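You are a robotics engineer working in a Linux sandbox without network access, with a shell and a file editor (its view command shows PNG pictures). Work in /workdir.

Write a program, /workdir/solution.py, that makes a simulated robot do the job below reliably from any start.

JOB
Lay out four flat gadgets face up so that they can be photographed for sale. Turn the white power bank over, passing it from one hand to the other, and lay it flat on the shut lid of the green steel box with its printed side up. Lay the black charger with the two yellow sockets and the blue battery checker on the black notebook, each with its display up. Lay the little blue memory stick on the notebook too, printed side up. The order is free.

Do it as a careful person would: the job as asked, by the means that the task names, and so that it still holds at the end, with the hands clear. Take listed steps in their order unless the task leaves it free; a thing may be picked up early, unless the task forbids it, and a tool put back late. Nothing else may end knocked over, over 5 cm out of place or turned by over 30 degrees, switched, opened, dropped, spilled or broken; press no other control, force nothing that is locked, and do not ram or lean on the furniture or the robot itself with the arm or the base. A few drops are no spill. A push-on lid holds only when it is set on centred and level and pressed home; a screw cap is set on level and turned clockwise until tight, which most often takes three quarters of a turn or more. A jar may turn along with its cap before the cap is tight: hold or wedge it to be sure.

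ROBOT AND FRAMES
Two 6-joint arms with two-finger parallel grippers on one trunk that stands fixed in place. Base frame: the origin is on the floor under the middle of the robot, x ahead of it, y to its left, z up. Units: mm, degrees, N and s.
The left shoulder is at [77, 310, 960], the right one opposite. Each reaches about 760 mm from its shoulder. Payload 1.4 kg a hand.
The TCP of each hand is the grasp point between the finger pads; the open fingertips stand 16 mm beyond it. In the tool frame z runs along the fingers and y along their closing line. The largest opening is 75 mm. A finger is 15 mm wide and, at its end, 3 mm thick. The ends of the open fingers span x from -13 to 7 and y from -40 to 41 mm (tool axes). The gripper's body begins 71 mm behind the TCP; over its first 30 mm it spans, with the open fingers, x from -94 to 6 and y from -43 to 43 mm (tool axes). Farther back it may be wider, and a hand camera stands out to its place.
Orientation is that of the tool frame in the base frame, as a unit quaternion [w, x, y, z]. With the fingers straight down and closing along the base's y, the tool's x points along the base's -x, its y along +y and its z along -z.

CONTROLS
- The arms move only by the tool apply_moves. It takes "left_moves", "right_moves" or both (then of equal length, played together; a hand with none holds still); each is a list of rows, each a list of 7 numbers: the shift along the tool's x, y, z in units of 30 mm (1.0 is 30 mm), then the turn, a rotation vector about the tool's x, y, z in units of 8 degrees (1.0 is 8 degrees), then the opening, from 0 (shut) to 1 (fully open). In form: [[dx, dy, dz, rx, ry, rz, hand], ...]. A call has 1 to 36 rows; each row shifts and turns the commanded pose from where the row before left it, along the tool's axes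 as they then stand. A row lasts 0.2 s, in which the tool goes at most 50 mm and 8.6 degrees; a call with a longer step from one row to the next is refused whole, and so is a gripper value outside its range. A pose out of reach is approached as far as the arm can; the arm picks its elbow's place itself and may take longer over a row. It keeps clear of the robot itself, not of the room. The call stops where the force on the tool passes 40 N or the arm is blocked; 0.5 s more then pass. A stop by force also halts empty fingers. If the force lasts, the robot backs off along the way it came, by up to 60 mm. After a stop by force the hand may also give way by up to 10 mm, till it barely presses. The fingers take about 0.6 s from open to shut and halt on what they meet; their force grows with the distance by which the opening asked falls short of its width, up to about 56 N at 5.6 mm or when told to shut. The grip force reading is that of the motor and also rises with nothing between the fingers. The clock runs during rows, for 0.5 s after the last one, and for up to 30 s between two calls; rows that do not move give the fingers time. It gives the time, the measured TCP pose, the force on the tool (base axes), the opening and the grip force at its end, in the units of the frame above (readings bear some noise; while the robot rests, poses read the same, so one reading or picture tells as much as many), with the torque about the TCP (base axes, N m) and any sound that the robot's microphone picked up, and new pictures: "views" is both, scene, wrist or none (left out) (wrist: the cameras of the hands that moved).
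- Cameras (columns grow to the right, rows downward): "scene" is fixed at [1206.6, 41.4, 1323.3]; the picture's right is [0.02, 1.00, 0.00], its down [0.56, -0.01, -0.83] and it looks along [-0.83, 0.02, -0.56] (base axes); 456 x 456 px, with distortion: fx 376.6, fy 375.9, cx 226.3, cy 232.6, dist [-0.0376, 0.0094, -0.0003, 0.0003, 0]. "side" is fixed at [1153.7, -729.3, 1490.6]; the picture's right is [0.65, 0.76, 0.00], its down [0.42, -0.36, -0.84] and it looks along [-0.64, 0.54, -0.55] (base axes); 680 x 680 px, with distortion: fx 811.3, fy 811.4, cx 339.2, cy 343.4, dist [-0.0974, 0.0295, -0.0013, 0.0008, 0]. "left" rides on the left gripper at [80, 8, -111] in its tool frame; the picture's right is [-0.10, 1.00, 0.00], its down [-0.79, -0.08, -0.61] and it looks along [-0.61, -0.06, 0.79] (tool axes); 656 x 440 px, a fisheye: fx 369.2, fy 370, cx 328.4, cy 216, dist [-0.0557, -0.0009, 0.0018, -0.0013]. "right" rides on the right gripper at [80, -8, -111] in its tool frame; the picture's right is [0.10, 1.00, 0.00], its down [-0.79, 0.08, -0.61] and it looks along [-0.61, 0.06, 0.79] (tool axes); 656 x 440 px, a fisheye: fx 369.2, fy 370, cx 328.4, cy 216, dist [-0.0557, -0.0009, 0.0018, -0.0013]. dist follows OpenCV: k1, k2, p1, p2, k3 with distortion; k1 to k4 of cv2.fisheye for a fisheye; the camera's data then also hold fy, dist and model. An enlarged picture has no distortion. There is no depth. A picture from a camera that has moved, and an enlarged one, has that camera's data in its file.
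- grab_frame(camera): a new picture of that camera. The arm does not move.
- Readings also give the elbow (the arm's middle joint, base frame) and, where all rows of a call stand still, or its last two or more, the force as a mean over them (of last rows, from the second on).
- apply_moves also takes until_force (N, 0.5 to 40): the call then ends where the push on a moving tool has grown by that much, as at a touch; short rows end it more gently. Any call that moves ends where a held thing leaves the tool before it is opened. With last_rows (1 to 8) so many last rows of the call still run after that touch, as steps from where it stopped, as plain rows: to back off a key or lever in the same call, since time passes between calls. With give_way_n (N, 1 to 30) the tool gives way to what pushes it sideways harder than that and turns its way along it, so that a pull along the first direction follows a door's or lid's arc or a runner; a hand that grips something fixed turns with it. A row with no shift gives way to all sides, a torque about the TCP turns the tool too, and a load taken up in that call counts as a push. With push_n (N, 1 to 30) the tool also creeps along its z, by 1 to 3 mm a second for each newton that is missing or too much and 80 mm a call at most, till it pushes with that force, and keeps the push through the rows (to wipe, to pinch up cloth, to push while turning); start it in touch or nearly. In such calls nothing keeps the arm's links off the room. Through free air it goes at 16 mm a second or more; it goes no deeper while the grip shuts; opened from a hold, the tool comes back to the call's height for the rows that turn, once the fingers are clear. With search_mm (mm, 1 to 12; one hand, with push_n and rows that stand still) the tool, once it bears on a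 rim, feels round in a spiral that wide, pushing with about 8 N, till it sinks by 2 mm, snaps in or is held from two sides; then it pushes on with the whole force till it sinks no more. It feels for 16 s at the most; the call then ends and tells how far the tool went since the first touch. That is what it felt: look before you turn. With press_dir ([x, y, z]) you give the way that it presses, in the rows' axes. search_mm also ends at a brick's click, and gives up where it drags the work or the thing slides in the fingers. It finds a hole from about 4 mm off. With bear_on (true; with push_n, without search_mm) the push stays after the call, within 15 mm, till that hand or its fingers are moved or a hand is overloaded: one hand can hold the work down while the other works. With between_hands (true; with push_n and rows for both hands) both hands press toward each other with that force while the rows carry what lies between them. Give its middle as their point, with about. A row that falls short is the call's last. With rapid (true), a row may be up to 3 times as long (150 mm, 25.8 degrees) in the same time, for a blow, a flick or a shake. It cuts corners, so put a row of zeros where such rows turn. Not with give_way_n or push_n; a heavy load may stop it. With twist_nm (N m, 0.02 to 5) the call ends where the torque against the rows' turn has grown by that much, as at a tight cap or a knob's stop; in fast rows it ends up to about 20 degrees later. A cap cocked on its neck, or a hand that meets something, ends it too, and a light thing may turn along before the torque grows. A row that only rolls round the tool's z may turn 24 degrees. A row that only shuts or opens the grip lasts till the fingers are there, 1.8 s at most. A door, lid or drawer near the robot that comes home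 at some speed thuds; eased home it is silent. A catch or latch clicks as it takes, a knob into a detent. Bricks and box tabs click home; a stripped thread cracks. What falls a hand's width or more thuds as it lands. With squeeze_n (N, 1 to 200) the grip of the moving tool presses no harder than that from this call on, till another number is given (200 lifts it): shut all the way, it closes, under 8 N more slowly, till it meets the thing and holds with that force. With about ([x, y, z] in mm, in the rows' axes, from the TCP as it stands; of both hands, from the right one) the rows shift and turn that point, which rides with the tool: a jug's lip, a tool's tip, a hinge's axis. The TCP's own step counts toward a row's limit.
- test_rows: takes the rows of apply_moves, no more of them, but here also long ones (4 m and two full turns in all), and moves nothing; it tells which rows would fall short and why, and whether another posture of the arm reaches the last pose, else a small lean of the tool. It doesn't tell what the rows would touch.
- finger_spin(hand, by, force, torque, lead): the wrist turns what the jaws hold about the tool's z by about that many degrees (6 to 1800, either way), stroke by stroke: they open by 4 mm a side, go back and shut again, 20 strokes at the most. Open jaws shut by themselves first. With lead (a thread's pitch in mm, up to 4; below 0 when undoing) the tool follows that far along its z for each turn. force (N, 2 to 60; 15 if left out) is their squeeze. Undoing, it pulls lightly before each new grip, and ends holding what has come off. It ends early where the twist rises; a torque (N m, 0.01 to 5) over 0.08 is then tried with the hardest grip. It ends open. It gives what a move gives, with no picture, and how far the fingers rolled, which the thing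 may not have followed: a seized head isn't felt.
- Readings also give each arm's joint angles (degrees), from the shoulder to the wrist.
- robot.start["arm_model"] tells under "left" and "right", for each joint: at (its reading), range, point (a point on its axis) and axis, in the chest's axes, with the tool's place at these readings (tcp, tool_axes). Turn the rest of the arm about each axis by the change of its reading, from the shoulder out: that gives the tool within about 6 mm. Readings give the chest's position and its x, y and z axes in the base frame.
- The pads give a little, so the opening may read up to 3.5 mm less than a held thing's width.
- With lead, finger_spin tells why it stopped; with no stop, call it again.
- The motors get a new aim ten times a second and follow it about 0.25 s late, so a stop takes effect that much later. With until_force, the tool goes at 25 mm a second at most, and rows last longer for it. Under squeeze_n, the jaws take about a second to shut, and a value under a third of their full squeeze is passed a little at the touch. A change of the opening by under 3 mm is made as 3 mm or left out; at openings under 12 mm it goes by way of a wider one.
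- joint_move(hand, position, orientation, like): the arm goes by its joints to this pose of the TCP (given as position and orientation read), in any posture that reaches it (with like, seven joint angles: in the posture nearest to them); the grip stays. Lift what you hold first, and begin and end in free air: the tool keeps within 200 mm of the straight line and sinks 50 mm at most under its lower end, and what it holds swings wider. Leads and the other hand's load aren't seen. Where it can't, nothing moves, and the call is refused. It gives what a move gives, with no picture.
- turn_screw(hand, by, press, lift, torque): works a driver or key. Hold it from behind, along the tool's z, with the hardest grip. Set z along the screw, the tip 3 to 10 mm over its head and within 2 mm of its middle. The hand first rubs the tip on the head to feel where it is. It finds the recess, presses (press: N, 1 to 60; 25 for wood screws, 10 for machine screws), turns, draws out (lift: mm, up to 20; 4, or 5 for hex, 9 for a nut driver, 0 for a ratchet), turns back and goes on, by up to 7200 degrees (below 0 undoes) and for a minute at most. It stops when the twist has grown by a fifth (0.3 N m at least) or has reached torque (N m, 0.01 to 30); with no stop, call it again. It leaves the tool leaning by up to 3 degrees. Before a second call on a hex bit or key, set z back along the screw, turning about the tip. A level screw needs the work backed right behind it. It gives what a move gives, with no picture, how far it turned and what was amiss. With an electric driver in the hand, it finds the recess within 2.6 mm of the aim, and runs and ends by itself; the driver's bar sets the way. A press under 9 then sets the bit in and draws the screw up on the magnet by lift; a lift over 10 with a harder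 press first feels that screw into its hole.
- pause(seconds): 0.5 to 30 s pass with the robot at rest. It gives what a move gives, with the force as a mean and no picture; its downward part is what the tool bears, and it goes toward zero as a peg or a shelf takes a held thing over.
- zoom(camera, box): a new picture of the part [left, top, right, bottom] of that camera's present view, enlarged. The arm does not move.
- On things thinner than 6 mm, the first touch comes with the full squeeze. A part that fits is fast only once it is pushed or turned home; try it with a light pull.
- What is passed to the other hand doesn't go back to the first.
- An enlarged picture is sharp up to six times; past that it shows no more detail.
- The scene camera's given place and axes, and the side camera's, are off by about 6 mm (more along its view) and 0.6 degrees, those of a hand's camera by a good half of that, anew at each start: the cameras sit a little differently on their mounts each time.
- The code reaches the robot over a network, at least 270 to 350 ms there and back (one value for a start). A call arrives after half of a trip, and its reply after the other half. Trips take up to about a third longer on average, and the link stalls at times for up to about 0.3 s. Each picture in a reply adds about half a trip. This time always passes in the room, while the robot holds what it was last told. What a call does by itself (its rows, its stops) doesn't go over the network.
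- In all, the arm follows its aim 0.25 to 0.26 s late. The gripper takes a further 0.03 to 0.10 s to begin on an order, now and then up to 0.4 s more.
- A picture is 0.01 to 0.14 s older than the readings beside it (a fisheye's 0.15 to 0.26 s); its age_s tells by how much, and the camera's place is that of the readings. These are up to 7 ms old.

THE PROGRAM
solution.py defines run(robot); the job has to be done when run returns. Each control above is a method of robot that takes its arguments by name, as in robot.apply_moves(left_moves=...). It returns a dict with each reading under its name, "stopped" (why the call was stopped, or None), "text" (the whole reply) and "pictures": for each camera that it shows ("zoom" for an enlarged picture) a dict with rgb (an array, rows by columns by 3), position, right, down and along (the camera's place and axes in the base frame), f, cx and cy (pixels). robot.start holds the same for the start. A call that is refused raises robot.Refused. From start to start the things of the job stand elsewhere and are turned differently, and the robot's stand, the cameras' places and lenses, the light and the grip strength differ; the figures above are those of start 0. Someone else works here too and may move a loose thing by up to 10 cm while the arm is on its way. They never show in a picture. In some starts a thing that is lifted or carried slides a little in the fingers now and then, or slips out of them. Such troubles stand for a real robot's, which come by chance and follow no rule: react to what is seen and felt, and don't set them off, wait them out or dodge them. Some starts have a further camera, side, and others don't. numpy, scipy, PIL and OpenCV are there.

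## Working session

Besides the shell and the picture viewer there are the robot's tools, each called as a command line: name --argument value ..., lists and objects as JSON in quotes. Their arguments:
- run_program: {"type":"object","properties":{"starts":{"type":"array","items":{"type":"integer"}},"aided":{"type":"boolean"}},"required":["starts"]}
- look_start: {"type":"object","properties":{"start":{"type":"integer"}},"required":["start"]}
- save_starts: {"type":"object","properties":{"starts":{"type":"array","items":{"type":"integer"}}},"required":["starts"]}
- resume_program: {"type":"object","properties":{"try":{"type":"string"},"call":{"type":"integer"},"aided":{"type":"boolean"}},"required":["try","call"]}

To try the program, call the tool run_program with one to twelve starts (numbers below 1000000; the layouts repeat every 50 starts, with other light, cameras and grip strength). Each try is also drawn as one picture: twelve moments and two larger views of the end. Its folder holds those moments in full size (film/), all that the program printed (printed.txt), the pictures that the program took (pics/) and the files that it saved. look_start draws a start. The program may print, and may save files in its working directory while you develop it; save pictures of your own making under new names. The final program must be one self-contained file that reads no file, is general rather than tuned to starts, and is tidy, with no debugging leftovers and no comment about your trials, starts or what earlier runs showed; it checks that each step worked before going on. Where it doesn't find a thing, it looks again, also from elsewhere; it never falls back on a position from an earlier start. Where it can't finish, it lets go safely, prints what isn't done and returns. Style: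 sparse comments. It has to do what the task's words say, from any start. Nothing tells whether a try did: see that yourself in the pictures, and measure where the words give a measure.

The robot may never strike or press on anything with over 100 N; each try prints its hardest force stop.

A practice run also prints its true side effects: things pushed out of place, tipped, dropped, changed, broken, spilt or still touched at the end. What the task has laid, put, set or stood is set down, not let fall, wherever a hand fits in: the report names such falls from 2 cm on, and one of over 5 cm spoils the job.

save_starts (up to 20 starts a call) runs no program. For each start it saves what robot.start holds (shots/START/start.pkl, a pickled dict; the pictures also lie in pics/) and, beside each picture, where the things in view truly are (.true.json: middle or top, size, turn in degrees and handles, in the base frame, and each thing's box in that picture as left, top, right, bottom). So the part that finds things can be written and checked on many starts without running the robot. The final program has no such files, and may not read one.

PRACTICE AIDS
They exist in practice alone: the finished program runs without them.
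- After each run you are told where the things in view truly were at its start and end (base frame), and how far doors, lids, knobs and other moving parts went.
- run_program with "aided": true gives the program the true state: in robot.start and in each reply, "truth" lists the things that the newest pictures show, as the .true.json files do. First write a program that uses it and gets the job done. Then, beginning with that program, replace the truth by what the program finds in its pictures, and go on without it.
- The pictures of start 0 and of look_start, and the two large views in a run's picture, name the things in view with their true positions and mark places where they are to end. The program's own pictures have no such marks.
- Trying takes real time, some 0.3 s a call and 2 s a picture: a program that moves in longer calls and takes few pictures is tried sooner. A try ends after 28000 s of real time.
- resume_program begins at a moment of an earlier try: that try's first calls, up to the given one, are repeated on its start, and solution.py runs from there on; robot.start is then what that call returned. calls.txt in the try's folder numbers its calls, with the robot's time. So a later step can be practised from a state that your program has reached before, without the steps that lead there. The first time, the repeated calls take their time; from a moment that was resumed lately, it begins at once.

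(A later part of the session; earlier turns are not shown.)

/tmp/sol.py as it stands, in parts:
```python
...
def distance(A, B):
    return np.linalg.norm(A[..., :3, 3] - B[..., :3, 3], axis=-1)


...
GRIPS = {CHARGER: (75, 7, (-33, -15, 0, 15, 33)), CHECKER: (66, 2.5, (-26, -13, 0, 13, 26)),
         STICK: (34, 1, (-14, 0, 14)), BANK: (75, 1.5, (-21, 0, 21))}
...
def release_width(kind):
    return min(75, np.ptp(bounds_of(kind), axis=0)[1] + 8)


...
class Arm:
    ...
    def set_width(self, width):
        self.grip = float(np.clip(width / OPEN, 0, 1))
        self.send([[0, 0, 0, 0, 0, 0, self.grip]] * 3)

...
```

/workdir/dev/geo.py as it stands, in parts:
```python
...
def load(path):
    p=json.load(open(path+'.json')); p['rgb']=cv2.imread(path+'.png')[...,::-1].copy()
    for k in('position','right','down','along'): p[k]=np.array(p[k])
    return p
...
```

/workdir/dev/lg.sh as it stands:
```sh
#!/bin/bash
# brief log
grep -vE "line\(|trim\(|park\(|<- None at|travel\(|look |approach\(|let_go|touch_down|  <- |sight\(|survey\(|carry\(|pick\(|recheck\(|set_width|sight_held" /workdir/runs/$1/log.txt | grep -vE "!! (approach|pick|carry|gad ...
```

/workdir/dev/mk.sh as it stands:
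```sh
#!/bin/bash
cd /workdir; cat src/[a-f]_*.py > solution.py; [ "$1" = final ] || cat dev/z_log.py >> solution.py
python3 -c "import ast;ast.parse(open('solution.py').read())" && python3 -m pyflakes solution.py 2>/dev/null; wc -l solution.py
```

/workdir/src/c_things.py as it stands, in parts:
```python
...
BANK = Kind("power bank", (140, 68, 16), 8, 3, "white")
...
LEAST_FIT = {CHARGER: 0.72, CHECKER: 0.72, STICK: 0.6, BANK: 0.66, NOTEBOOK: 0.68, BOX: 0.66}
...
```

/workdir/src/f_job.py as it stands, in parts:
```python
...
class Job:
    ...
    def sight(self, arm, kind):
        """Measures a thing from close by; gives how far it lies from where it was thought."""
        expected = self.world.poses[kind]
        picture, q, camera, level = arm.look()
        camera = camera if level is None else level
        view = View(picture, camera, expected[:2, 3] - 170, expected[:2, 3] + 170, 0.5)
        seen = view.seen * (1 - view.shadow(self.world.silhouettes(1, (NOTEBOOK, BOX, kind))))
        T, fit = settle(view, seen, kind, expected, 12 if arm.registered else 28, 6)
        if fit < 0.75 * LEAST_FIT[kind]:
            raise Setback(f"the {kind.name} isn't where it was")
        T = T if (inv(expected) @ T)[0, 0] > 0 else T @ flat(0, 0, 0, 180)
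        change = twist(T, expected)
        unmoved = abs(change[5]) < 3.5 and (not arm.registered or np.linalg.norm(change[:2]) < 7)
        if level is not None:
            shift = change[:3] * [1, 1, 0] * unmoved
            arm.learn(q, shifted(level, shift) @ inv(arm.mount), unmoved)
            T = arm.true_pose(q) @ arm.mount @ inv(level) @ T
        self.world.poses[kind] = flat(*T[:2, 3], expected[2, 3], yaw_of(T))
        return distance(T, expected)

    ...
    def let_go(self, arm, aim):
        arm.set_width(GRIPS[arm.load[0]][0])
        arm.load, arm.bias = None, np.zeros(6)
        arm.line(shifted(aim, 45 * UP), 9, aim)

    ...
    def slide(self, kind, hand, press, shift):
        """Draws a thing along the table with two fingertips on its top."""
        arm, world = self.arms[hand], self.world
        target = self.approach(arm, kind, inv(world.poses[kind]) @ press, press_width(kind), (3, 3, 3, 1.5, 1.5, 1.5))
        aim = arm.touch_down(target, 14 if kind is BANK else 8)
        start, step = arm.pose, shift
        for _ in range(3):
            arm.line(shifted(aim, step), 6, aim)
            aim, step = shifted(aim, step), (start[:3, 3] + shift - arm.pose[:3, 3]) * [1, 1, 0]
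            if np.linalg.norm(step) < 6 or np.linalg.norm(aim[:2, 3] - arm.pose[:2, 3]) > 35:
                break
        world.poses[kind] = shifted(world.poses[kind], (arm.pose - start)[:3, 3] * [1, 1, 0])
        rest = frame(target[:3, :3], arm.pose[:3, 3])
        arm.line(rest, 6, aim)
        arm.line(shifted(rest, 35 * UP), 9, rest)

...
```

```bash
cd /workdir; python3 - <<'EOF'
p='src/f_job.py'; s=open(p).read()
def rep(a,b):
    global s
    assert s.count(a)==1,(s.count(a),a); s=s.replace(a,b)
rep("        arm.set_width(GRIPS[arm.load[0]][0])\n","        arm.set_width(release_width(arm.load[0]))\n")
rep("if fit < 0.75 * LEAST_FIT[kind]:","if fit < LEAST_FIT[kind] * (0.55 if distance(T, expected) < 5 else 0.9):")
rep("14 if kind is BANK else 8","24 if kind is BANK else 16")
open(p,'w').write(s)
EOF
dev/mk.sh
```

```text
1515 solution.py
```

run_program --starts '[76,51,73,58,63,67]'

```text
start 76: the program ran to its end; ended at 284 s after 167 calls; force stops 1, the hardest at 40 N; side effects: none; picture: runs/011_start76/film.png
truly, at the start (base frame, mm): power bank middle [479.0, 142.0, 728.0], turned 87.0 degrees; battery box lid middle [469.0, 298.0, 792.0], turned to -0.0 degrees (shut 0.0, open 105.0); black dual charger middle [482.0, -116.0, 736.0], turned -19.0 degrees; notebook middle [682.0, -25.0, 726.0], turned -95.0 degrees; blue battery checker middle [424.0, 63.0, 729.0], turned -7.0 degrees; usb stick middle [538.0, -259.0, 724.0], turned -45.0 degrees; dual charger current roller middle [522.0, -115.0, 751.0], turned to -0.0 degrees (shut 0.0, open 360.0); dual charger power inlet middle [510.0, -95.0, 734.0], slid to -0.0 (shut 0.0, open 0.0); battery checker socket middle [421.0, 39.0, 729.0], slid to -0.0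 (shut 0.0, open 0.0); green steel battery box middle [470.0, 294.0, 757.0], turned 0.0 degrees; steel parts dish middle [655.0, -235.0, 741.0], turned -90.0 degrees; battery box catch middle [470.0, 217.0, 799.0], turned to 0.0 degrees (shut 0.0, open 90.0); kitchen scale middle [430.0, -500.0, 729.0], turned -90.0 degrees; mug middle [635.0, 560.0, 767.0], turned 30.0 degrees; lid middle [635.0, 680.0, 930.0], turned -90.0 degrees; hex key middle [650.0, -380.0, 722.0], turned 0.0 degrees
truly, at the end (base frame, mm): power bank middle [470.0, 300.0, 801.0], turned -90.0 degrees; battery box lid middle [469.0, 298.0, 792.0], turned to -0.0 degrees (shut 0.0, open 105.0); black dual charger middle [676.0, -60.0, 749.0], turned -2.0 degrees; notebook middle [682.0, -25.0, 726.0], turned -95.0 degrees; blue battery checker middle [632.0, 12.0, 742.0], turned -5.0 degrees; usb stick middle [593.0, -54.0, 737.0], turned 84.0 degrees; battery box catch middle [470.0, 217.0, 799.0], turned to 0.0 degrees (shut 0.0, open 90.0); green steel battery box middle [470.0, 294.0, 757.0], turned 0.0 degrees; kitchen scale tare button middle [344.0, -555.0, 739.0], slid to -0.0 (shut 0.0, open 2.0); kitchen scale middle [430.0, -500.0, 729.0], turned -90.0 degrees
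truly, parts that move: battery box lid turns from 0 (shut) to 105 (open) degrees: -0 at the start, -0 to -0 on the way, -0 at the end; dual charger current roller turns from 0 (shut) to 360 (open) degrees: -0 at the start, -0 to -0 on the way, -0 at the end; dual charger power inlet slides from 0 (shut) to 0 (open) mm: -0 at the start, -0 to -0 on the way, -0 at the end; battery checker socket slides from 0 (shut) to 0 (open) mm: -0 at the start, -0 to 0.3 on the way, -0 at the end; battery box catch turns from 0 (shut) to 90 (open) degrees: 0 at the start, 0 to 0 on the way, 0 at the end; kitchen scale tare button slides from 0 (shut) to 2 (open) mm: -0 at the start, -0 to -0 on the way, -0 at the end; dual charger store key slides from 0 (shut) to 2 (open) mm: -0 at the start, -0 to -0 on the way, -0 at the end; dual charger start key slides from 0 (shut) to 2 (open) mm: -0 at the start, -0 to -0 on the way, -0 at the end
Setback: the right arm was stopped: stopped in row 1 (right hand): the force on the tool passed its limit at 40 N (the readings are from after the stop); the commanded pose is now the measured one
calls 167 t 284

start 51: the program ran to its end; ended at 322 s after 217 calls; force stops 0; side effects: none; picture: runs/011_start51/film.png
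truly, at the start (base frame, mm): power bank middle [429.0, 142.0, 728.0], turned 87.0 degrees; battery box lid middle [419.0, 298.0, 792.0], turned to -0.0 degrees (shut 0.0, open 105.0); black dual charger middle [366.0, -285.0, 736.0], turned 40.0 degrees; notebook middle [660.0, -8.0, 726.0], turned -105.0 degrees; blue battery checker middle [298.0, 55.0, 729.0], turned 121.0 degrees; usb stick middle [390.0, -96.0, 724.0], turned 104.0 degrees; battery box catch middle [420.0, 217.0, 799.0], turned to 0.0 degrees (shut 0.0, open 90.0); green steel battery box middle [420.0, 294.0, 757.0], turned 0.0 degrees; battery checker socket middle [319.0, 67.0, 729.0], slid to -0.0 (shut 0.0, open 0.0); dual charger current roller middle [386.0, -250.0, 751.0], turned to -0.0 degrees (shut 0.0, open 360.0); dual charger power inlet middle [362.0, -250.0, 734.0], slid to -0.0 (shut 0.0, open 0.0); dual charger start key middle [398.0, -265.0, 753.0], slid to -0.0 (shut 0.0, open 2.0); orange flight battery middle [601.0, 198.0, 733.0], turned 1.0 degrees; purple flight battery middle [601.0, 132.0, 733.0], turned -4.0 degrees; green flight battery middle [601.0, 262.0, 733.0], turned -2.0 degrees; blue flight battery middle [601.0, 328.0, 733.0], turned 3.0 degrees
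truly, at the end (base frame, mm): power bank middle [429.0, 142.0, 728.0], turned 87.0 degrees; battery box lid middle [419.0, 298.0, 792.0], turned to -0.0 degrees (shut 0.0, open 105.0); black dual charger middle [366.0, -285.0, 736.0], turned 40.0 degrees; notebook middle [660.0, -8.0, 726.0], turned -105.0 degrees; blue battery checker middle [580.0, -16.0, 742.0], turned 75.0 degrees; usb stick middle [609.0, 45.0, 737.0], turned 165.0 degrees; dual charger start key middle [398.0, -265.0, 753.0], slid to -0.0 (shut 0.0, open 2.0); dual charger current roller middle [386.0, -250.0, 751.0], turned to -0.0 degrees (shut 0.0, open 360.0); dual charger power inlet middle [362.0, -250.0, 734.0], slid to -0.0 (shut 0.0, open 0.0); kitchen scale middle [380.0, -500.0, 729.0], turned -90.0 degrees; kitchen scale tare button middle [294.0, -555.0, 739.0], slid to -0.0 (shut 0.0, open 2.0); battery box catch middle [420.0, 217.0, 799.0], turned to 0.0 degrees (shut 0.0, open 90.0); steel parts dish middle [605.0, -235.0, 741.0], turned -90.0 degrees; green steel battery box middle [420.0, 294.0, 757.0], turned 0.0 degrees; hex key middle [600.0, -380.0, 722.0], turned 0.0 degrees; pliers middle [567.0, -532.0, 728.0], turned -85.0 degrees
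truly, parts that move: battery box lid turns from 0 (shut) to 105 (open) degrees: -0 at the start, -0 to -0 on the way, -0 at the end; battery box catch turns from 0 (shut) to 90 (open) degrees: 0 at the start, 0 to 0 on the way, 0 at the end; battery checker socket slides from 0 (shut) to 0 (open) mm: -0 at the start, -0 to 0.3 on the way, -0 at the end; dual charger current roller turns from 0 (shut) to 360 (open) degrees: -0 at the start, -0 to -0 on the way, -0 at the end; dual charger power inlet slides from 0 (shut) to 0 (open) mm: -0 at the start, -0 to -0 on the way, -0 at the end; dual charger start key slides from 0 (shut) to 2 (open) mm: -0 at the start, -0 to -0 on the way, -0 at the end; kitchen scale tare button slides from 0 (shut) to 2 (open) mm: -0 at the start, -0 to -0 on the way, -0 at the end; dual charger left socket slides from 0 (shut) to 0 (open) mm: -0 at the start, -0 to -0 on the way, -0 at the end
Setback: the checker isn't where it was
Setback: the charger isn't where it was
Setback: the charger isn't where it was
Setback: the charger isn't where it was
Setback: the charger isn't where it was
Setback: the charger isn't where it was
Setback: the charger isn't where it was
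Setback: the charger isn't where it was
Setback: the charger isn't where it was
Setback: the charger isn't where it was
Setback: the charger isn't where it was
Setback: the charger isn't where it was
calls 217 t 322

start 73: the program ran to its end; ended at 181 s after 116 calls; force stops 0; side effects: none; picture: runs/011_start73/film.png
truly, at the start (base frame, mm): power bank middle [479.0, 142.0, 728.0], turned 87.0 degrees; battery box lid middle [469.0, 298.0, 792.0], turned to -0.0 degrees (shut 0.0, open 105.0); black dual charger middle [412.0, -117.0, 736.0], turned 116.0 degrees; notebook middle [668.0, -68.0, 726.0], turned -90.0 degrees; blue battery checker middle [377.0, 74.0, 729.0], turned 46.0 degrees; usb stick middle [450.0, -287.0, 724.0], turned -105.0 degrees; dual charger current roller middle [383.0, -89.0, 751.0], turned to -0.0 degrees (shut 0.0, open 360.0); dual charger power inlet middle [377.0, -112.0, 734.0], slid to -0.0 (shut 0.0, open 0.0); battery checker socket middle [394.0, 57.0, 729.0], slid to -0.0 (shut 0.0, open 0.0); green steel battery box middle [470.0, 294.0, 757.0], turned 0.0 degrees; battery box catch middle [470.0, 217.0, 799.0], turned to 0.0 degrees (shut 0.0, open 90.0); steel parts dish middle [655.0, -235.0, 741.0], turned -90.0 degrees; mug middle [635.0, 560.0, 767.0], turned 30.0 degrees; lid middle [635.0, 680.0, 930.0], turned -90.0 degrees; sponge middle [635.0, 450.0, 736.0]; kitchen scale middle [430.0, -500.0, 729.0], turned -90.0 degrees
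truly, at the end (base frame, mm): power bank middle [479.0, 142.0, 728.0], turned 87.0 degrees; battery box lid middle [469.0, 298.0, 792.0], turned to -0.0 degrees (shut 0.0, open 105.0); black dual charger middle [621.0, -34.0, 749.0], turned 180.0 degrees; notebook middle [668.0, -68.0, 726.0], turned -90.0 degrees; blue battery checker middle [700.0, -104.0, 742.0], turned 1.0 degrees; usb stick middle [450.0, -287.0, 724.0], turned -105.0 degrees; battery box catch middle [470.0, 217.0, 799.0], turned to 0.0 degrees (shut 0.0, open 90.0); green steel battery box middle [470.0, 294.0, 757.0], turned 0.0 degrees; kitchen scale tare button middle [344.0, -555.0, 739.0], slid to -0.0 (shut 0.0, open 2.0); kitchen scale middle [430.0, -500.0, 729.0], turned -90.0 degrees
truly, parts that move: battery box lid turns from 0 (shut) to 105 (open) degrees: -0 at the start, -0 to -0 on the way, -0 at the end; dual charger current roller turns from 0 (shut) to 360 (open) degrees: -0 at the start, -0 to -0 on the way, -0 at the end; dual charger power inlet slides from 0 (shut) to 0 (open) mm: -0 at the start, -0 to -0 on the way, -0 at the end; battery checker socket slides from 0 (shut) to 0 (open) mm: -0 at the start, -0 to 0.3 on the way, -0 at the end; battery box catch turns from 0 (shut) to 90 (open) degrees: 0 at the start, 0 to 0 on the way, 0 at the end; kitchen scale tare button slides from 0 (shut) to 2 (open) mm: -0 at the start, -0 to -0 on the way, -0 at the end; dual charger start key slides from 0 (shut) to 2 (open) mm: -0 at the start, -0 to -0 on the way, -0 at the end; dual charger store key slides from 0 (shut) to 2 (open) mm: -0 at the start, -0 to -0 on the way, -0 at the end
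line 1415, in run
    self.gadget_step(remaining)
    ~~~~~~~~~~~~~~~~^^^^^^^^^^^
  File "solution.py", line 1457, in g
    try: r = f(*a, **k)
             ~^^^^^^^^^
  File "solution.py", line 1375, in gadget_step
    plan = plan_gadget(world, remaining)
  File "solution.py", line 1457, in g
    try: r = f(*a, **k)
             ~^^^^^^^^^
  File "solution.py", line 796, in plan_gadget
    notebook, options = world.poses[NOTEBOOK], {}
                        ~~~~~~~~~~~^^^^^^^^^^
KeyError: Kind(name='notebook', size=(210, 148, 13), corner=4, bevel=0, tone='plain', marks=((41, 52, -30, 26),))

calls 116 t 180

start 58: the program ran to its end; ended at 468 s after 274 calls; force stops 0; side effects: none; picture: runs/011_start58/film.png
truly, at the start (base frame, mm): power bank middle [429.0, 42.0, 728.0], turned 87.0 degrees; battery box lid middle [419.0, 198.0, 792.0], turned to -0.0 degrees (shut 0.0, open 105.0); black dual charger middle [332.0, -327.0, 736.0], turned -90.0 degrees; notebook middle [657.0, -121.0, 726.0], turned -74.0 degrees; blue battery checker middle [326.0, -34.0, 729.0], turned 8.0 degrees; usb stick middle [416.0, -419.0, 724.0], turned -8.0 degrees; dual charger current roller middle [346.0, -365.0, 751.0], turned to -0.0 degrees (shut 0.0, open 360.0); dual charger start key middle [326.0, -365.0, 753.0], slid to -0.0 (shut 0.0, open 2.0); dual charger store key middle [317.0, -365.0, 753.0], slid to -0.0 (shut 0.0, open 2.0); dual charger power inlet middle [361.0, -347.0, 734.0], slid to -0.0 (shut 0.0, open 0.0); dual charger left socket middle [302.0, -313.0, 734.0], slid to -0.0 (shut 0.0, open 0.0); dual charger right socket middle [302.0, -341.0, 734.0], slid to -0.0 (shut 0.0, open 0.0); steel parts dish middle [605.0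, -335.0, 741.0], turned -90.0 degrees; battery checker socket middle [329.0, -58.0, 729.0], slid to -0.0 (shut 0.0, open 0.0); lid middle [585.0, 580.0, 930.0], turned -90.0 degrees; kitchen scale middle [380.0, -600.0, 729.0], turned -90.0 degrees
truly, at the end (base frame, mm): power bank middle [429.0, 42.0, 728.0], turned 87.0 degrees; battery box lid middle [419.0, 198.0, 792.0], turned to -0.0 degrees (shut 0.0, open 105.0); black dual charger middle [347.0, -306.0, 736.0], turned -90.0 degrees; notebook middle [657.0, -121.0, 726.0], turned -74.0 degrees; blue battery checker middle [621.0, -163.0, 742.0], turned 17.0 degrees; usb stick middle [591.0, -105.0, 737.0], turned 16.0 degrees; dual charger start key middle [342.0, -344.0, 754.0], slid to -0.0 (shut 0.0, open 2.0); dual charger store key middle [332.0, -344.0, 754.0], slid to -0.0 (shut 0.0, open 2.0); dual charger current roller middle [361.0, -344.0, 751.0], turned to -0.0 degrees (shut 0.0, open 360.0); dual charger left socket middle [318.0, -291.0, 734.0], slid to -0.0 (shut 0.0, open 0.0); dual charger power inlet middle [377.0, -326.0, 734.0], slid to -0.0 (shut 0.0, open 0.0); steel parts dish middle [605.0, -335.0, 741.0], turned -90.0 degrees; kitchen scale middle [380.0, -600.0, 729.0], turned -90.0 degrees; battery checker socket middle [627.0, -186.0, 742.0], slid to -0.0 (shut 0.0, open 0.0); battery box catch middle [420.0, 117.0, 799.0], turned to 0.0 degrees (shut 0.0, open 90.0); green steel battery box middle [420.0, 194.0, 757.0], turned 0.0 degrees
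truly, parts that move: battery box lid turns from 0 (shut) to 105 (open) degrees: -0 at the start, -0 to -0 on the way, -0 at the end; dual charger current roller turns from 0 (shut) to 360 (open) degrees: -0 at the start, -0 to -0 on the way, -0 at the end; dual charger start key slides from 0 (shut) to 2 (open) mm: -0 at the start, -0 to -0 on the way, -0 at the end; dual charger store key slides from 0 (shut) to 2 (open) mm: -0 at the start, -0 to -0 on the way, -0 at the end; dual charger power inlet slides from 0 (shut) to 0 (open) mm: -0 at the start, -0 to -0 on the way, -0 at the end; dual charger left socket slides from 0 (shut) to 0 (open) mm: -0 at the start, -0 to -0 on the way, -0 at the end; dual charger right socket slides from 0 (shut) to 0 (open) mm: -0 at the start, -0 to -0 on the way, -0 at the end; battery checker socket slides from 0 (shut) to 0 (open) mm: -0 at the start, -0 to 0.3 on the way, -0 at the end
Setback: the checker isn't where it was
calls 274 t 467

start 63: the program ran to its end; ended at 279 s after 161 calls; force stops 0; side effects: none; picture: runs/011_start63/film.png
truly, at the start (base frame, mm): power bank middle [429.0, 142.0, 728.0], turned 87.0 degrees; battery box lid middle [419.0, 298.0, 792.0], turned to -0.0 degrees (shut 0.0, open 105.0); black dual charger middle [309.0, -210.0, 736.0], turned -109.0 degrees; notebook middle [600.0, -61.0, 726.0], turned 90.0 degrees; blue battery checker middle [445.0, 68.0, 729.0], turned 175.0 degrees; usb stick middle [444.0, -275.0, 724.0], turned -146.0 degrees; battery box catch middle [420.0, 217.0, 799.0], turned to 0.0 degrees (shut 0.0, open 90.0); dual charger left socket middle [286.0, -187.0, 734.0], slid to -0.0 (shut 0.0, open 0.0); dual charger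 store key middle [282.0, -241.0, 753.0], slid to -0.0 (shut 0.0, open 2.0); dual charger start key middle [291.0, -244.0, 753.0], slid to -0.0 (shut 0.0, open 2.0); dual charger current roller middle [310.0, -251.0, 751.0], turned to -0.0 degrees (shut 0.0, open 360.0); dual charger right socket middle [277.0, -213.0, 734.0], slid to -0.0 (shut 0.0, open 0.0); green steel battery box middle [420.0, 294.0, 757.0], turned 0.0 degrees; battery checker socket middle [448.0, 92.0, 729.0], slid to -0.0 (shut 0.0, open 0.0); steel parts dish middle [605.0, -235.0, 741.0], turned -90.0 degrees; purple flight battery middle [601.0, 132.0, 733.0], turned -4.0 degrees
truly, at the end (base frame, mm): power bank middle [410.0, 304.0, 801.0], turned -90.0 degrees; battery box lid middle [419.0, 298.0, 792.0], turned to -0.0 degrees (shut 0.0, open 105.0); black dual charger middle [627.0, -83.0, 749.0], turned 180.0 degrees; notebook middle [600.0, -61.0, 726.0], turned 90.0 degrees; blue battery checker middle [527.0, -82.0, 742.0], turned -90.0 degrees; usb stick middle [553.0, -13.0, 737.0], turned -180.0 degrees; battery box catch middle [420.0, 217.0, 799.0], turned to 0.0 degrees (shut 0.0, open 90.0); green steel battery box middle [420.0, 294.0, 757.0], turned 0.0 degrees; kitchen scale middle [380.0, -500.0, 729.0], turned -90.0 degrees; kitchen scale tare button middle [294.0, -555.0, 739.0], slid to -0.0 (shut 0.0, open 2.0); battery checker socket middle [503.0, -82.0, 742.0], slid to -0.0 (shut 0.0, open 0.0); blue flight battery middle [601.0, 328.0, 733.0], turned 3.0 degrees; green flight battery middle [601.0, 262.0, 733.0], turned -2.0 degrees; steel parts dish middle [605.0, -235.0, 741.0], turned -90.0 degrees; orange flight battery middle [601.0, 198.0, 733.0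], turned 1.0 degrees
truly, parts that move: battery box lid turns from 0 (shut) to 105 (open) degrees: -0 at the start, -0 to -0 on the way, -0 at the end; battery box catch turns from 0 (shut) to 90 (open) degrees: 0 at the start, 0 to 0 on the way, 0 at the end; dual charger left socket slides from 0 (shut) to 0 (open) mm: -0 at the start, -0 to -0 on the way, -0 at the end; dual charger store key slides from 0 (shut) to 2 (open) mm: -0 at the start, -0 to -0 on the way, -0 at the end; dual charger start key slides from 0 (shut) to 2 (open) mm: -0 at the start, -0 to -0 on the way, -0 at the end; dual charger current roller turns from 0 (shut) to 360 (open) degrees: -0 at the start, -0 to -0 on the way, -0 at the end; dual charger right socket slides from 0 (shut) to 0 (open) mm: -0 at the start, -0 to 0.3 on the way, -0 at the end; battery checker socket slides from 0 (shut) to 0 (open) mm: -0 at the start, -0 to 0.3 on the way, -0 at the end
calls 161 t 275

start 67: the program ran to its end; ended at 310 s after 192 calls; force stops 0; side effects: none; picture: runs/011_start67/film.png
truly, at the start (base frame, mm): power bank middle [475.0, 120.0, 728.0], turned 105.0 degrees; battery box lid middle [469.0, 248.0, 792.0], turned to -0.0 degrees (shut 0.0, open 105.0); black dual charger middle [342.0, -118.0, 736.0], turned 103.0 degrees; notebook middle [590.0, -120.0, 726.0], turned -90.0 degrees; blue battery checker middle [502.0, 39.0, 729.0], turned -46.0 degrees; usb stick middle [397.0, -320.0, 724.0], turned 5.0 degrees; dual charger current roller middle [320.0, -84.0, 751.0], turned to -0.0 degrees (shut 0.0, open 360.0); dual charger power inlet middle [309.0, -105.0, 734.0], slid to -0.0 (shut 0.0, open 0.0); dual charger left socket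 middle [374.0, -126.0, 734.0], slid to -0.0 (shut 0.0, open 0.0); dual charger right socket middle [368.0, -98.0, 734.0], slid to -0.0 (shut 0.0, open 0.0); battery box catch middle [470.0, 167.0, 799.0], turned to 0.0 degrees (shut 0.0, open 90.0); green steel battery box middle [470.0, 244.0, 757.0], turned 0.0 degrees; lid middle [635.0, 630.0, 930.0], turned -90.0 degrees; mug middle [635.0, 510.0, 767.0], turned 30.0 degrees; water bottle middle [635.0, 630.0, 826.0], turned -90.0 degrees; steel parts dish middle [655.0, -285.0, 741.0], turned -90.0 degrees
truly, at the end (base frame, mm): power bank middle [470.0, 251.0, 801.0], turned -90.0 degrees; battery box lid middle [469.0, 248.0, 792.0], turned to -0.0 degrees (shut 0.0, open 105.0); black dual charger middle [536.0, -122.0, 749.0], turned 89.0 degrees; notebook middle [590.0, -120.0, 726.0], turned -90.0 degrees; blue battery checker middle [625.0, -94.0, 742.0], turned -180.0 degrees; usb stick middle [617.0, -154.0, 737.0], turned 0.0 degrees; battery box catch middle [470.0, 167.0, 799.0], turned to 0.0 degrees (shut 0.0, open 90.0); green steel battery box middle [470.0, 244.0, 757.0], turned 0.0 degrees; kitchen scale tare button middle [344.0, -605.0, 739.0], slid to -0.0 (shut 0.0, open 2.0); kitchen scale middle [430.0, -550.0, 729.0], turned -90.0 degrees; dual charger power inlet middle [507.0, -102.0, 747.0], slid to -0.0 (shut 0.0, open 0.0); dual charger current roller middle [522.0, -83.0, 764.0], turned to -0.0 degrees (shut 0.0, open 360.0); dual charger start key middle [542.0, -84.0, 766.0], slid to -0.0 (shut 0.0, open 2.0); dual charger left socket middle [565.0, -136.0, 747.0], slid to -0.0 (shut 0.0, open 0.0); dual charger store key middle [551.0, -84.0, 766.0], slid to -0.0 (shut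 0.0, open 2.0); dual charger right socket middle [566.0, -108.0, 747.0], slid to -0.0 (shut 0.0, open 0.0)
truly, parts that move: battery box lid turns from 0 (shut) to 105 (open) degrees: -0 at the start, -0 to -0 on the way, -0 at the end; dual charger current roller turns from 0 (shut) to 360 (open) degrees: -0 at the start, -0 to -0 on the way, -0 at the end; dual charger power inlet slides from 0 (shut) to 0 (open) mm: -0 at the start, -0 to -0 on the way, -0 at the end; dual charger left socket slides from 0 (shut) to 0 (open) mm: -0 at the start, -0 to 0.3 on the way, -0 at the end; dual charger right socket slides from 0 (shut) to 0 (open) mm: -0 at the start, -0 to 0.3 on the way, -0 at the end; battery box catch turns from 0 (shut) to 90 (open) degrees: 0 at the start, 0 to 0 on the way, 0 at the end; kitchen scale tare button slides from 0 (shut) to 2 (open) mm: -0 at the start, -0 to -0 on the way, -0 at the end; dual charger start key slides from 0 (shut) to 2 (open) mm: -0 at the start, -0 to -0 on the way, -0 at the end
Setback: the right arm was stopped: stopped in row 6 (right hand): the held thing left the tool; the commanded pose is now the measured one
calls 192 t 307
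```

```bash
cd /workdir; echo 76; grep -B14 -A4 STOPPED runs/011_start76/log.txt | cut -c1-170; echo 67; grep -B6 -A12 STOPPED runs/011_start67/log.txt | cut -c1-230; echo 51;  dev/lg.sh 011_start51 | grep -v "settle notebook" | head -30; echo 58;  dev/lg.sh 011_start58 | grep -v "settle notebook" | head -30; echo 73; dev/lg.sh 011_start73 | head -24
```

```text
76
  68  112.3       recheck(right, notebook)
  69  112.3         settle notebook [680.8 -31.2 726.5 y-5.4] -> ([681.2 -31.1 726.5 y-5.4], 0.81)
  69  112.3         <- [-0.0 0.0 0.0 y-0.0] 
  70  112.3       look right NO LEVEL
  71  114.9       line(right, <672.4 -66.6 763.7 az-5.4 t-45.0 r0.0>, 8) -> None at <662.6 -70.5 759.2 az-5.4 t-44.0 r-0.4> w63.2 F[ 3.5  1.7 -3.7]
  72  116.3         line(right, <672.4 -66.6 763.7 az-5.4 t-45.0 r0.0>) -> None at <675.2 -65.3 781.2 az-5.4 t-47.5 r1.4> w63.2 F[-2.3 -0.8  1.1]
  73  118.2         line(right, <672.4 -66.6 763.7 az-5.4 t-45.0 r0.0>) -> None at <661.6 -72.2 750.8 az-5.5 t-43.8 r-0.8> w63.2 F[-4.7 -1.9  0.5]
  74  119.9         line(right, <672.4 -66.6 763.7 az-5.4 t-45.0 r0.0>) -> None at <669.0 -67.3 779.6 az-5.3 t-46.1 r0.6> w63.2 F[-6.4 -2.7  0.5]
  75  121.5         line(right, <672.4 -66.6 763.7 az-5.4 t-45.0 r0.0>) -> None at <655.1 -73.5 743.8 az-5.3 t-42.2 r-1.4> w63.2 F[ 3.5  1.8 -2.7]
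  75  121.5       trim(right, <672.4 -66.6 763.7 az-5.4 t-45.0 r0.0>) -> False [-25.8   8.5  -2.4  -1.   -2.8   1.1]
  75  121.5       touch_down(right, <672.4 -66.6 754.7 az-5.4 t-45.0 r0.0>, 4)
  76  123.8         line(right, <672.4 -66.6 750.7 az-5.4 t-45.0 r0.0>, 4, None) -> None at <681.6 -63.0 793.0 az-5.2 t-49.3 r2.4> w63.2 F[-2.6 -0.8  8.3]
  76  123.8         <- <672.4 -66.6 750.7 az-5.4 t-45.0 r0.0> at <681.6 -63.0 793.0 az-5.2 t-49.3 r2.4> w63.2 F[-2.6 -0.8  8.3]
  76  123.8       let_go(right, <672.4 -66.6 750.7 az-5.4 t-45.0 r0.0>)
  77  124.8           STOPPED stopped in row 1 (right hand): the force on the tool passed its limit at 40 N (the readings are from after the stop); the commanded pose is 
  77  124.8           !! set_width: Setback the right arm was stopped: stopped in row 1 (right hand): the force on the tool passed its limit at 40 N (the readings are fro
  77  124.8         !! let_go: Setback the right arm was stopped: stopped in row 1 (right hand): the force on the tool passed its limit at 40 N (the readings are from aft
  77  124.8       !! lay: Setback the right arm was stopped: stopped in row 1 (right hand): the force on the tool passed its limit at 40 N (the readings are from after th
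  77  124.8     !! carry: Setback the right arm was stopped: stopped in row 1 (right hand): the force on the tool passed its limit at 40 N (the readings are from after th
67
  68  110.0       set_width(right, 0) -> None at <435.1 -18.5 739.5 az59.5 t-27.2 r0.1> w51.6 F[ 0.4 -0.7  1.6]
  69  112.0       line(right, <435.1 -18.5 761.5 az59.5 t-27.2 r0.1>, 6) -> None at <431.4 -21.1 754.8 az59.6 t-26.2 r0.7> w51.6 F[ 1.2  1.3 -2.8]
  70  113.5         line(right, <435.1 -18.5 761.5 az59.5 t-27.2 r0.1>) -> None at <435.3 -18.9 760.0 az59.6 t-27.0 r0.2> w51.6 F[ 1.5  1.5 -2.3]
  70  113.5       trim(right, <435.1 -18.5 761.5 az59.5 t-27.2 r0.1>) -> True [-0.9  0.4 -1.2  0.1 -0.2 -0. ]
  70  113.5     lay(right, [620.2 -108.1 742.0 y179.8], notebook)
  70  113.5       travel(right, <615.2 -108.1 780.5 az-0.2 t-27.0 r0.0>)
  71  115.9         STOPPED stopped in row 6 (right hand): the held thing left the tool; the commanded pose is now the measured one
  71  115.9         !! travel: Setback the right arm was stopped: stopped in row 6 (right hand): the held thing left the tool; the commanded pose is now the measured one
  71  115.9       !! lay: Setback the right arm was stopped: stopped in row 6 (right hand): the held thing left the tool; the commanded pose is now the measured one
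  71  115.9     !! carry: Setback the right arm was stopped: stopped in row 6 (right hand): the held thing left the tool; the commanded pose is now the measured one
  71  115.9   !! gadget_step: Setback the right arm was stopped: stopped in row 6 (right hand): the held thing left the tool; the commanded pose is now the measured one
  71  115.9 recover()
  72  117.3   set_width(left, 75.00) -> None at <225.2 299.5 975.3 az-0.2 t-8.9 r-0.4> w74.8 F[ 0.3 -0.3  0.3]
  73  119.2   line(left, <225.2 299.5 1005.3 az-0.2 t-8.9 r-0.4>) -> None at <225.5 298.8 1001.8 az-0.1 t-8.4 r-0.4> w74.8 F[-1.9  0.  -2. ]
  74  121.0   set_width(right, 75.00) -> None at <469.8 -32.2 818.7 az49.0 t-27.2 r0.0> w75.0 F[-0.3  0.6 -0.3]
  75  122.8   line(right, <469.8 -32.2 848.7 az49.0 t-27.2 r0.0>) -> None at <470.4 -33.1 845.0 az48.7 t-26.7 r-0.0> w75.0 F[ 0.8  0.6 -1.6]
  75  122.8 survey()
  75  122.8   park()
  75  122.8     travel(right, <225.0 -300.0 975.0 az-0.0 t-8.0 r0.0>, 75.00)
51
  10    5.5 gadget_step((charger, checker, memory stick))
  10    5.5   plan_gadget((charger, checker, memory stick)) -> Carry(memory stick,left,cost 8.9,to [610.3 57.4 737.5 y165.0],grasp <8.0 -0.0 13.0 az180.0 t-27.0 r0.0>,notebook) 
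  12   19.8           settle memory stick [382.3 -93.8 724.5 y102.4] -> ([391.6 -107.1 724.5 y104.3], 0.72)
  14   22.9           settle memory stick [382.3 -93.8 724.5 y104.3] -> ([381.7 -93.9 724.5 y104.5], 0.54)
  18   30.9     lay(left, [610.3 57.4 737.5 y165.0], notebook)
  37   54.0 gadget_step((charger, checker))
  37   54.0   plan_gadget((charger, checker)) -> Carry(checker,right,cost 8.7,to [574.3 -7.4 742.0 y75.0],grasp <-7.1 0.0 9.6 az-0.0 t-34.0 r0.0>,notebook) 
  39   63.8           settle checker [287.8 63.9 729.0 y121.0] -> ([269.6 59.7 729.0 y120.0], 0.17)
  39   63.8           !! sight: Setback the checker isn't where it was
  39   63.8 recover()
  51   76.5   settle checker [287.8 63.9 729.0 y121.0] -> ([280.6 69.5 729.0 y120.6], 0.12)
  51   76.5 gadget_step((charger, checker))
  51   76.5   plan_gadget((charger, checker)) -> Carry(checker,right,cost 8.7,to [574.3 -7.4 742.0 y74.9],grasp <-7.1 0.0 9.6 az-0.0 t-34.0 r0.0>,notebook) 
  53   88.1           settle checker [304.6 3.2 729.0 y123.4] -> ([319.7 -6.6 729.0 y123.4], 1.14)
  55   90.7           settle checker [304.6 3.2 729.0 y123.4] -> ([305.4 2.0 729.0 y123.4], 1.14)
  58   97.4     lay(right, [574.3 -7.4 742.0 y74.9], notebook)
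  74  116.2 gadget_step((charger))
  74  116.2   plan_gadget((charger)) -> Carry(charger,right,cost 5.3,to [661.5 -30.8 749.5 y-15.0],grasp <-37.4 0.0 5.3 az-0.0 t-45.0 r0.0>,notebook) 
  76  124.3           settle charger [354.4 -277.3 736.5 y40.6] -> ([362.5 -282.2 736.5 y41.0], 0.50)
  76  124.3           !! sight: Setback the charger isn't where it was
  76  124.3 recover()
  89  137.0 gadget_step((charger))
  89  137.0   plan_gadget((charger)) -> Carry(charger,right,cost 5.3,to [661.5 -30.8 749.5 y-15.0],grasp <-37.4 0.0 5.3 az-0.0 t-45.0 r0.0>,notebook) 
  91  145.1           settle charger [354.4 -277.3 736.5 y40.6] -> ([362.7 -282.0 736.5 y40.2], 0.57)
  91  145.1           !! sight: Setback the charger isn't where it was
  91  145.1 recover()
 102  156.4 gadget_step((charger))
 102  156.4   plan_gadget((charger)) -> Carry(charger,right,cost 5.3,to [661.5 -30.9 749.5 y-15.0],grasp <-37.4 0.0 5.3 az-0.0 t-45.0 r0.0>,notebook) 
 104  163.4           settle charger [354.4 -277.3 736.5 y40.6] -> ([362.7 -282.0 736.5 y40.6], 0.52)
 104  163.4           !! sight: Setback the charger isn't where it was
58
  12    4.8 gadget_step((charger, checker, memory stick))
  12    4.8   plan_gadget((charger, checker, memory stick)) -> Carry(checker,right,cost 8.7,to [628.3 -173.7 742.0 y16.1],grasp <6.7 0.0 10.0 az-0.0 t-27.0 r0.0>,notebook) 
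  14   20.0           settle checker [331.1 -34.6 729.0 y8.0] -> ([309.7 -31.0 729.0 y1.0], 0.16)
  14   20.0           !! sight: Setback the checker isn't where it was
  14   20.0 recover()
  30   32.8   settle checker [331.1 -34.6 729.0 y8.0] -> ([323.4 -35.1 729.0 y0.0], 0.17)
  30   32.8 gadget_step((charger, checker, memory stick))
  30   32.8   plan_gadget((charger, checker, memory stick)) -> Carry(checker,right,cost 8.7,to [628.4 -173.6 742.0 y16.1],grasp <6.7 0.0 10.0 az-0.0 t-27.0 r0.0>,notebook) 
  32   43.8           settle checker [328.1 -93.2 729.0 y13.4] -> ([337.2 -87.2 729.0 y13.4], 1.14)
  34   46.6           settle checker [328.1 -93.2 729.0 y13.4] -> ([329.2 -93.5 729.0 y13.4], 1.15)
  37   53.3     lay(right, [628.4 -173.6 742.0 y16.1], notebook)
  58   76.1 gadget_step((charger, memory stick))
  58   76.1   plan_gadget((charger, memory stick)) -> Carry(memory stick,right,cost 100.3,to [591.3 -109.4 737.5 y16.1],grasp <-6.8 0.0 13.2 az-0.0 t-20.0 r0.0>,notebook) 
  60   84.7           settle memory stick [415.9 -419.3 724.5 y-8.5] -> ([409.2 -425.5 724.5 y-8.5], 0.98)
  62   87.5           settle memory stick [412.6 -422.7 724.5 y-8.5] -> ([412.4 -423.4 724.5 y-9.2], 0.97)
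  65   93.7     lay(right, [591.3 -109.4 737.5 y16.1], notebook)
  82  113.2   settle memory stick [591.3 -109.4 737.5 y16.1] -> ([589.7 -108.5 737.5 y15.0], 0.84)
  82  113.2 gadget_step((charger))
  82  113.2   plan_gadget((charger)) -> None 
  82  113.2   plan_slide(charger, (left, right)) -> (right, <336.8 -327.0 769.0 az-105.0 t-0.0 r0.0>, [20.  0.  0.]) 
  82  113.2   slide(charger, right, <336.8 -327.0 769.0 az-105.0 t-0.0 r0.0>, [20.  0.  0.])
  84  125.1         settle charger [336.8 -327.0 736.5 y-91.0] -> ([338.5 -327.0 736.5 y-90.0], 1.17)
  86  128.1         settle charger [336.8 -327.0 736.5 y-90.0] -> ([336.5 -326.2 736.5 y-89.6], 1.17)
 101  145.3   settle memory stick [589.7 -108.5 737.5 y15.0] -> ([589.8 -108.4 737.5 y15.4], 0.84)
 101  145.3 gadget_step((charger))
 101  145.3   plan_gadget((charger)) -> None 
 101  145.3   plan_slide(charger, (left, right)) -> (right, <350.1 -322.9 769.0 az-105.0 t-0.0 r0.0>, [-20.   0.   0.]) 
 101  145.3   slide(charger, right, <350.1 -322.9 769.0 az-105.0 t-0.0 r0.0>, [-20.   0.   0.])
 103  157.8         settle charger [350.1 -322.9 736.5 y-89.6] -> ([350.1 -323.9 736.5 y-89.2], 1.16)
 105  160.9         settle charger [350.1 -322.9 736.5 y-89.2] -> ([349.9 -324.2 736.5 y-89.2], 1.16)
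73
  12    5.3 gadget_step((charger, checker, memory stick))
  12    5.3   plan_gadget((charger, checker, memory stick)) -> Carry(checker,right,cost 9.5,to [615.8 -30.9 742.0 y0.4],grasp <-7.1 0.0 9.6 az-0.0 t-34.0 r0.0>,notebook) 
  14   20.4           settle checker [377.6 72.7 729.0 y45.6] -> ([358.3 80.1 729.0 y45.6], 1.10)
  16   23.2           settle checker [377.6 72.7 729.0 y45.6] -> ([376.8 73.2 729.0 y45.2], 0.92)
  21   32.7     lay(right, [615.8 -30.9 742.0 y0.4], notebook)
  23   36.5         settle notebook [670.1 -72.4 726.5 y0.4] -> ([670.5 -72.4 726.5 y0.4], 0.95)
  40   52.3   settle notebook [670.1 -72.4 726.5 y0.4] -> ([670.3 -72.9 726.5 y0.8], 0.81)
  40   52.3   settle memory stick [453.4 -282.0 724.5 y-104.7] -> ([453.4 -282.1 724.5 y-104.9], 0.75)
  40   52.3 gadget_step((charger, checker, memory stick))
  40   52.3   plan_gadget((charger, checker, memory stick)) -> Carry(checker,right,cost 10.0,to [700.8 -108.4 742.0 y0.8],grasp <-8.1 0.0 8.3 az-0.0 t-45.0 r0.0>,notebook) 
  42   62.3           settle checker [614.7 -23.9 742.0 y0.4] -> ([614.3 -26.9 742.0 y0.8], 1.13)
  44   65.0           settle checker [614.7 -23.9 742.0 y0.8] -> ([616.0 -26.3 742.0 y0.8], 1.11)
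  46   67.0           settle checker [614.7 -23.9 742.0 y0.8] -> ([614.2 -23.6 742.0 y0.8], 1.11)
  51   76.7     lay(right, [700.8 -108.4 742.0 y0.8], notebook)
  53   79.1         settle notebook [670.3 -72.9 726.5 y0.8] -> ([670.6 -72.1 726.5 y0.4], 0.90)
  73   99.8   settle memory stick [453.4 -282.1 724.5 y-104.9] -> ([453.4 -282.0 724.5 y-104.8], 0.75)
  73   99.8 gadget_step((charger, memory stick))
  73   99.8   plan_gadget((charger, memory stick)) -> Carry(charger,right,cost 7.7,to [627.9 -36.7 749.5 y-179.5],grasp <19.1 -0.0 6.6 az180.0 t-34.0 r0.0>,notebook) 
  75  108.5           settle charger [412.6 -120.8 736.5 y117.2] -> ([412.4 -120.9 736.5 y116.2], 1.04)
  77  111.5           settle charger [412.6 -120.8 736.5 y116.2] -> ([413.9 -121.8 736.5 y116.8], 0.80)
  82  121.9     lay(right, [627.9 -36.7 749.5 y-179.5], notebook)
  84  125.9         settle notebook [670.2 -72.3 726.5 y0.5] -> ([670.7 -72.2 726.5 y0.5], 0.88)
 100  141.7   settle notebook [670.2 -72.3 726.5 y0.5] -> ([670.5 -72.2 726.5 y0.4], 0.66)
 100  141.7   settle memory stick [453.4 -282.0 724.5 y-104.8] -> ([453.4 -282.1 724.5 y-104.9], 0.74)
```

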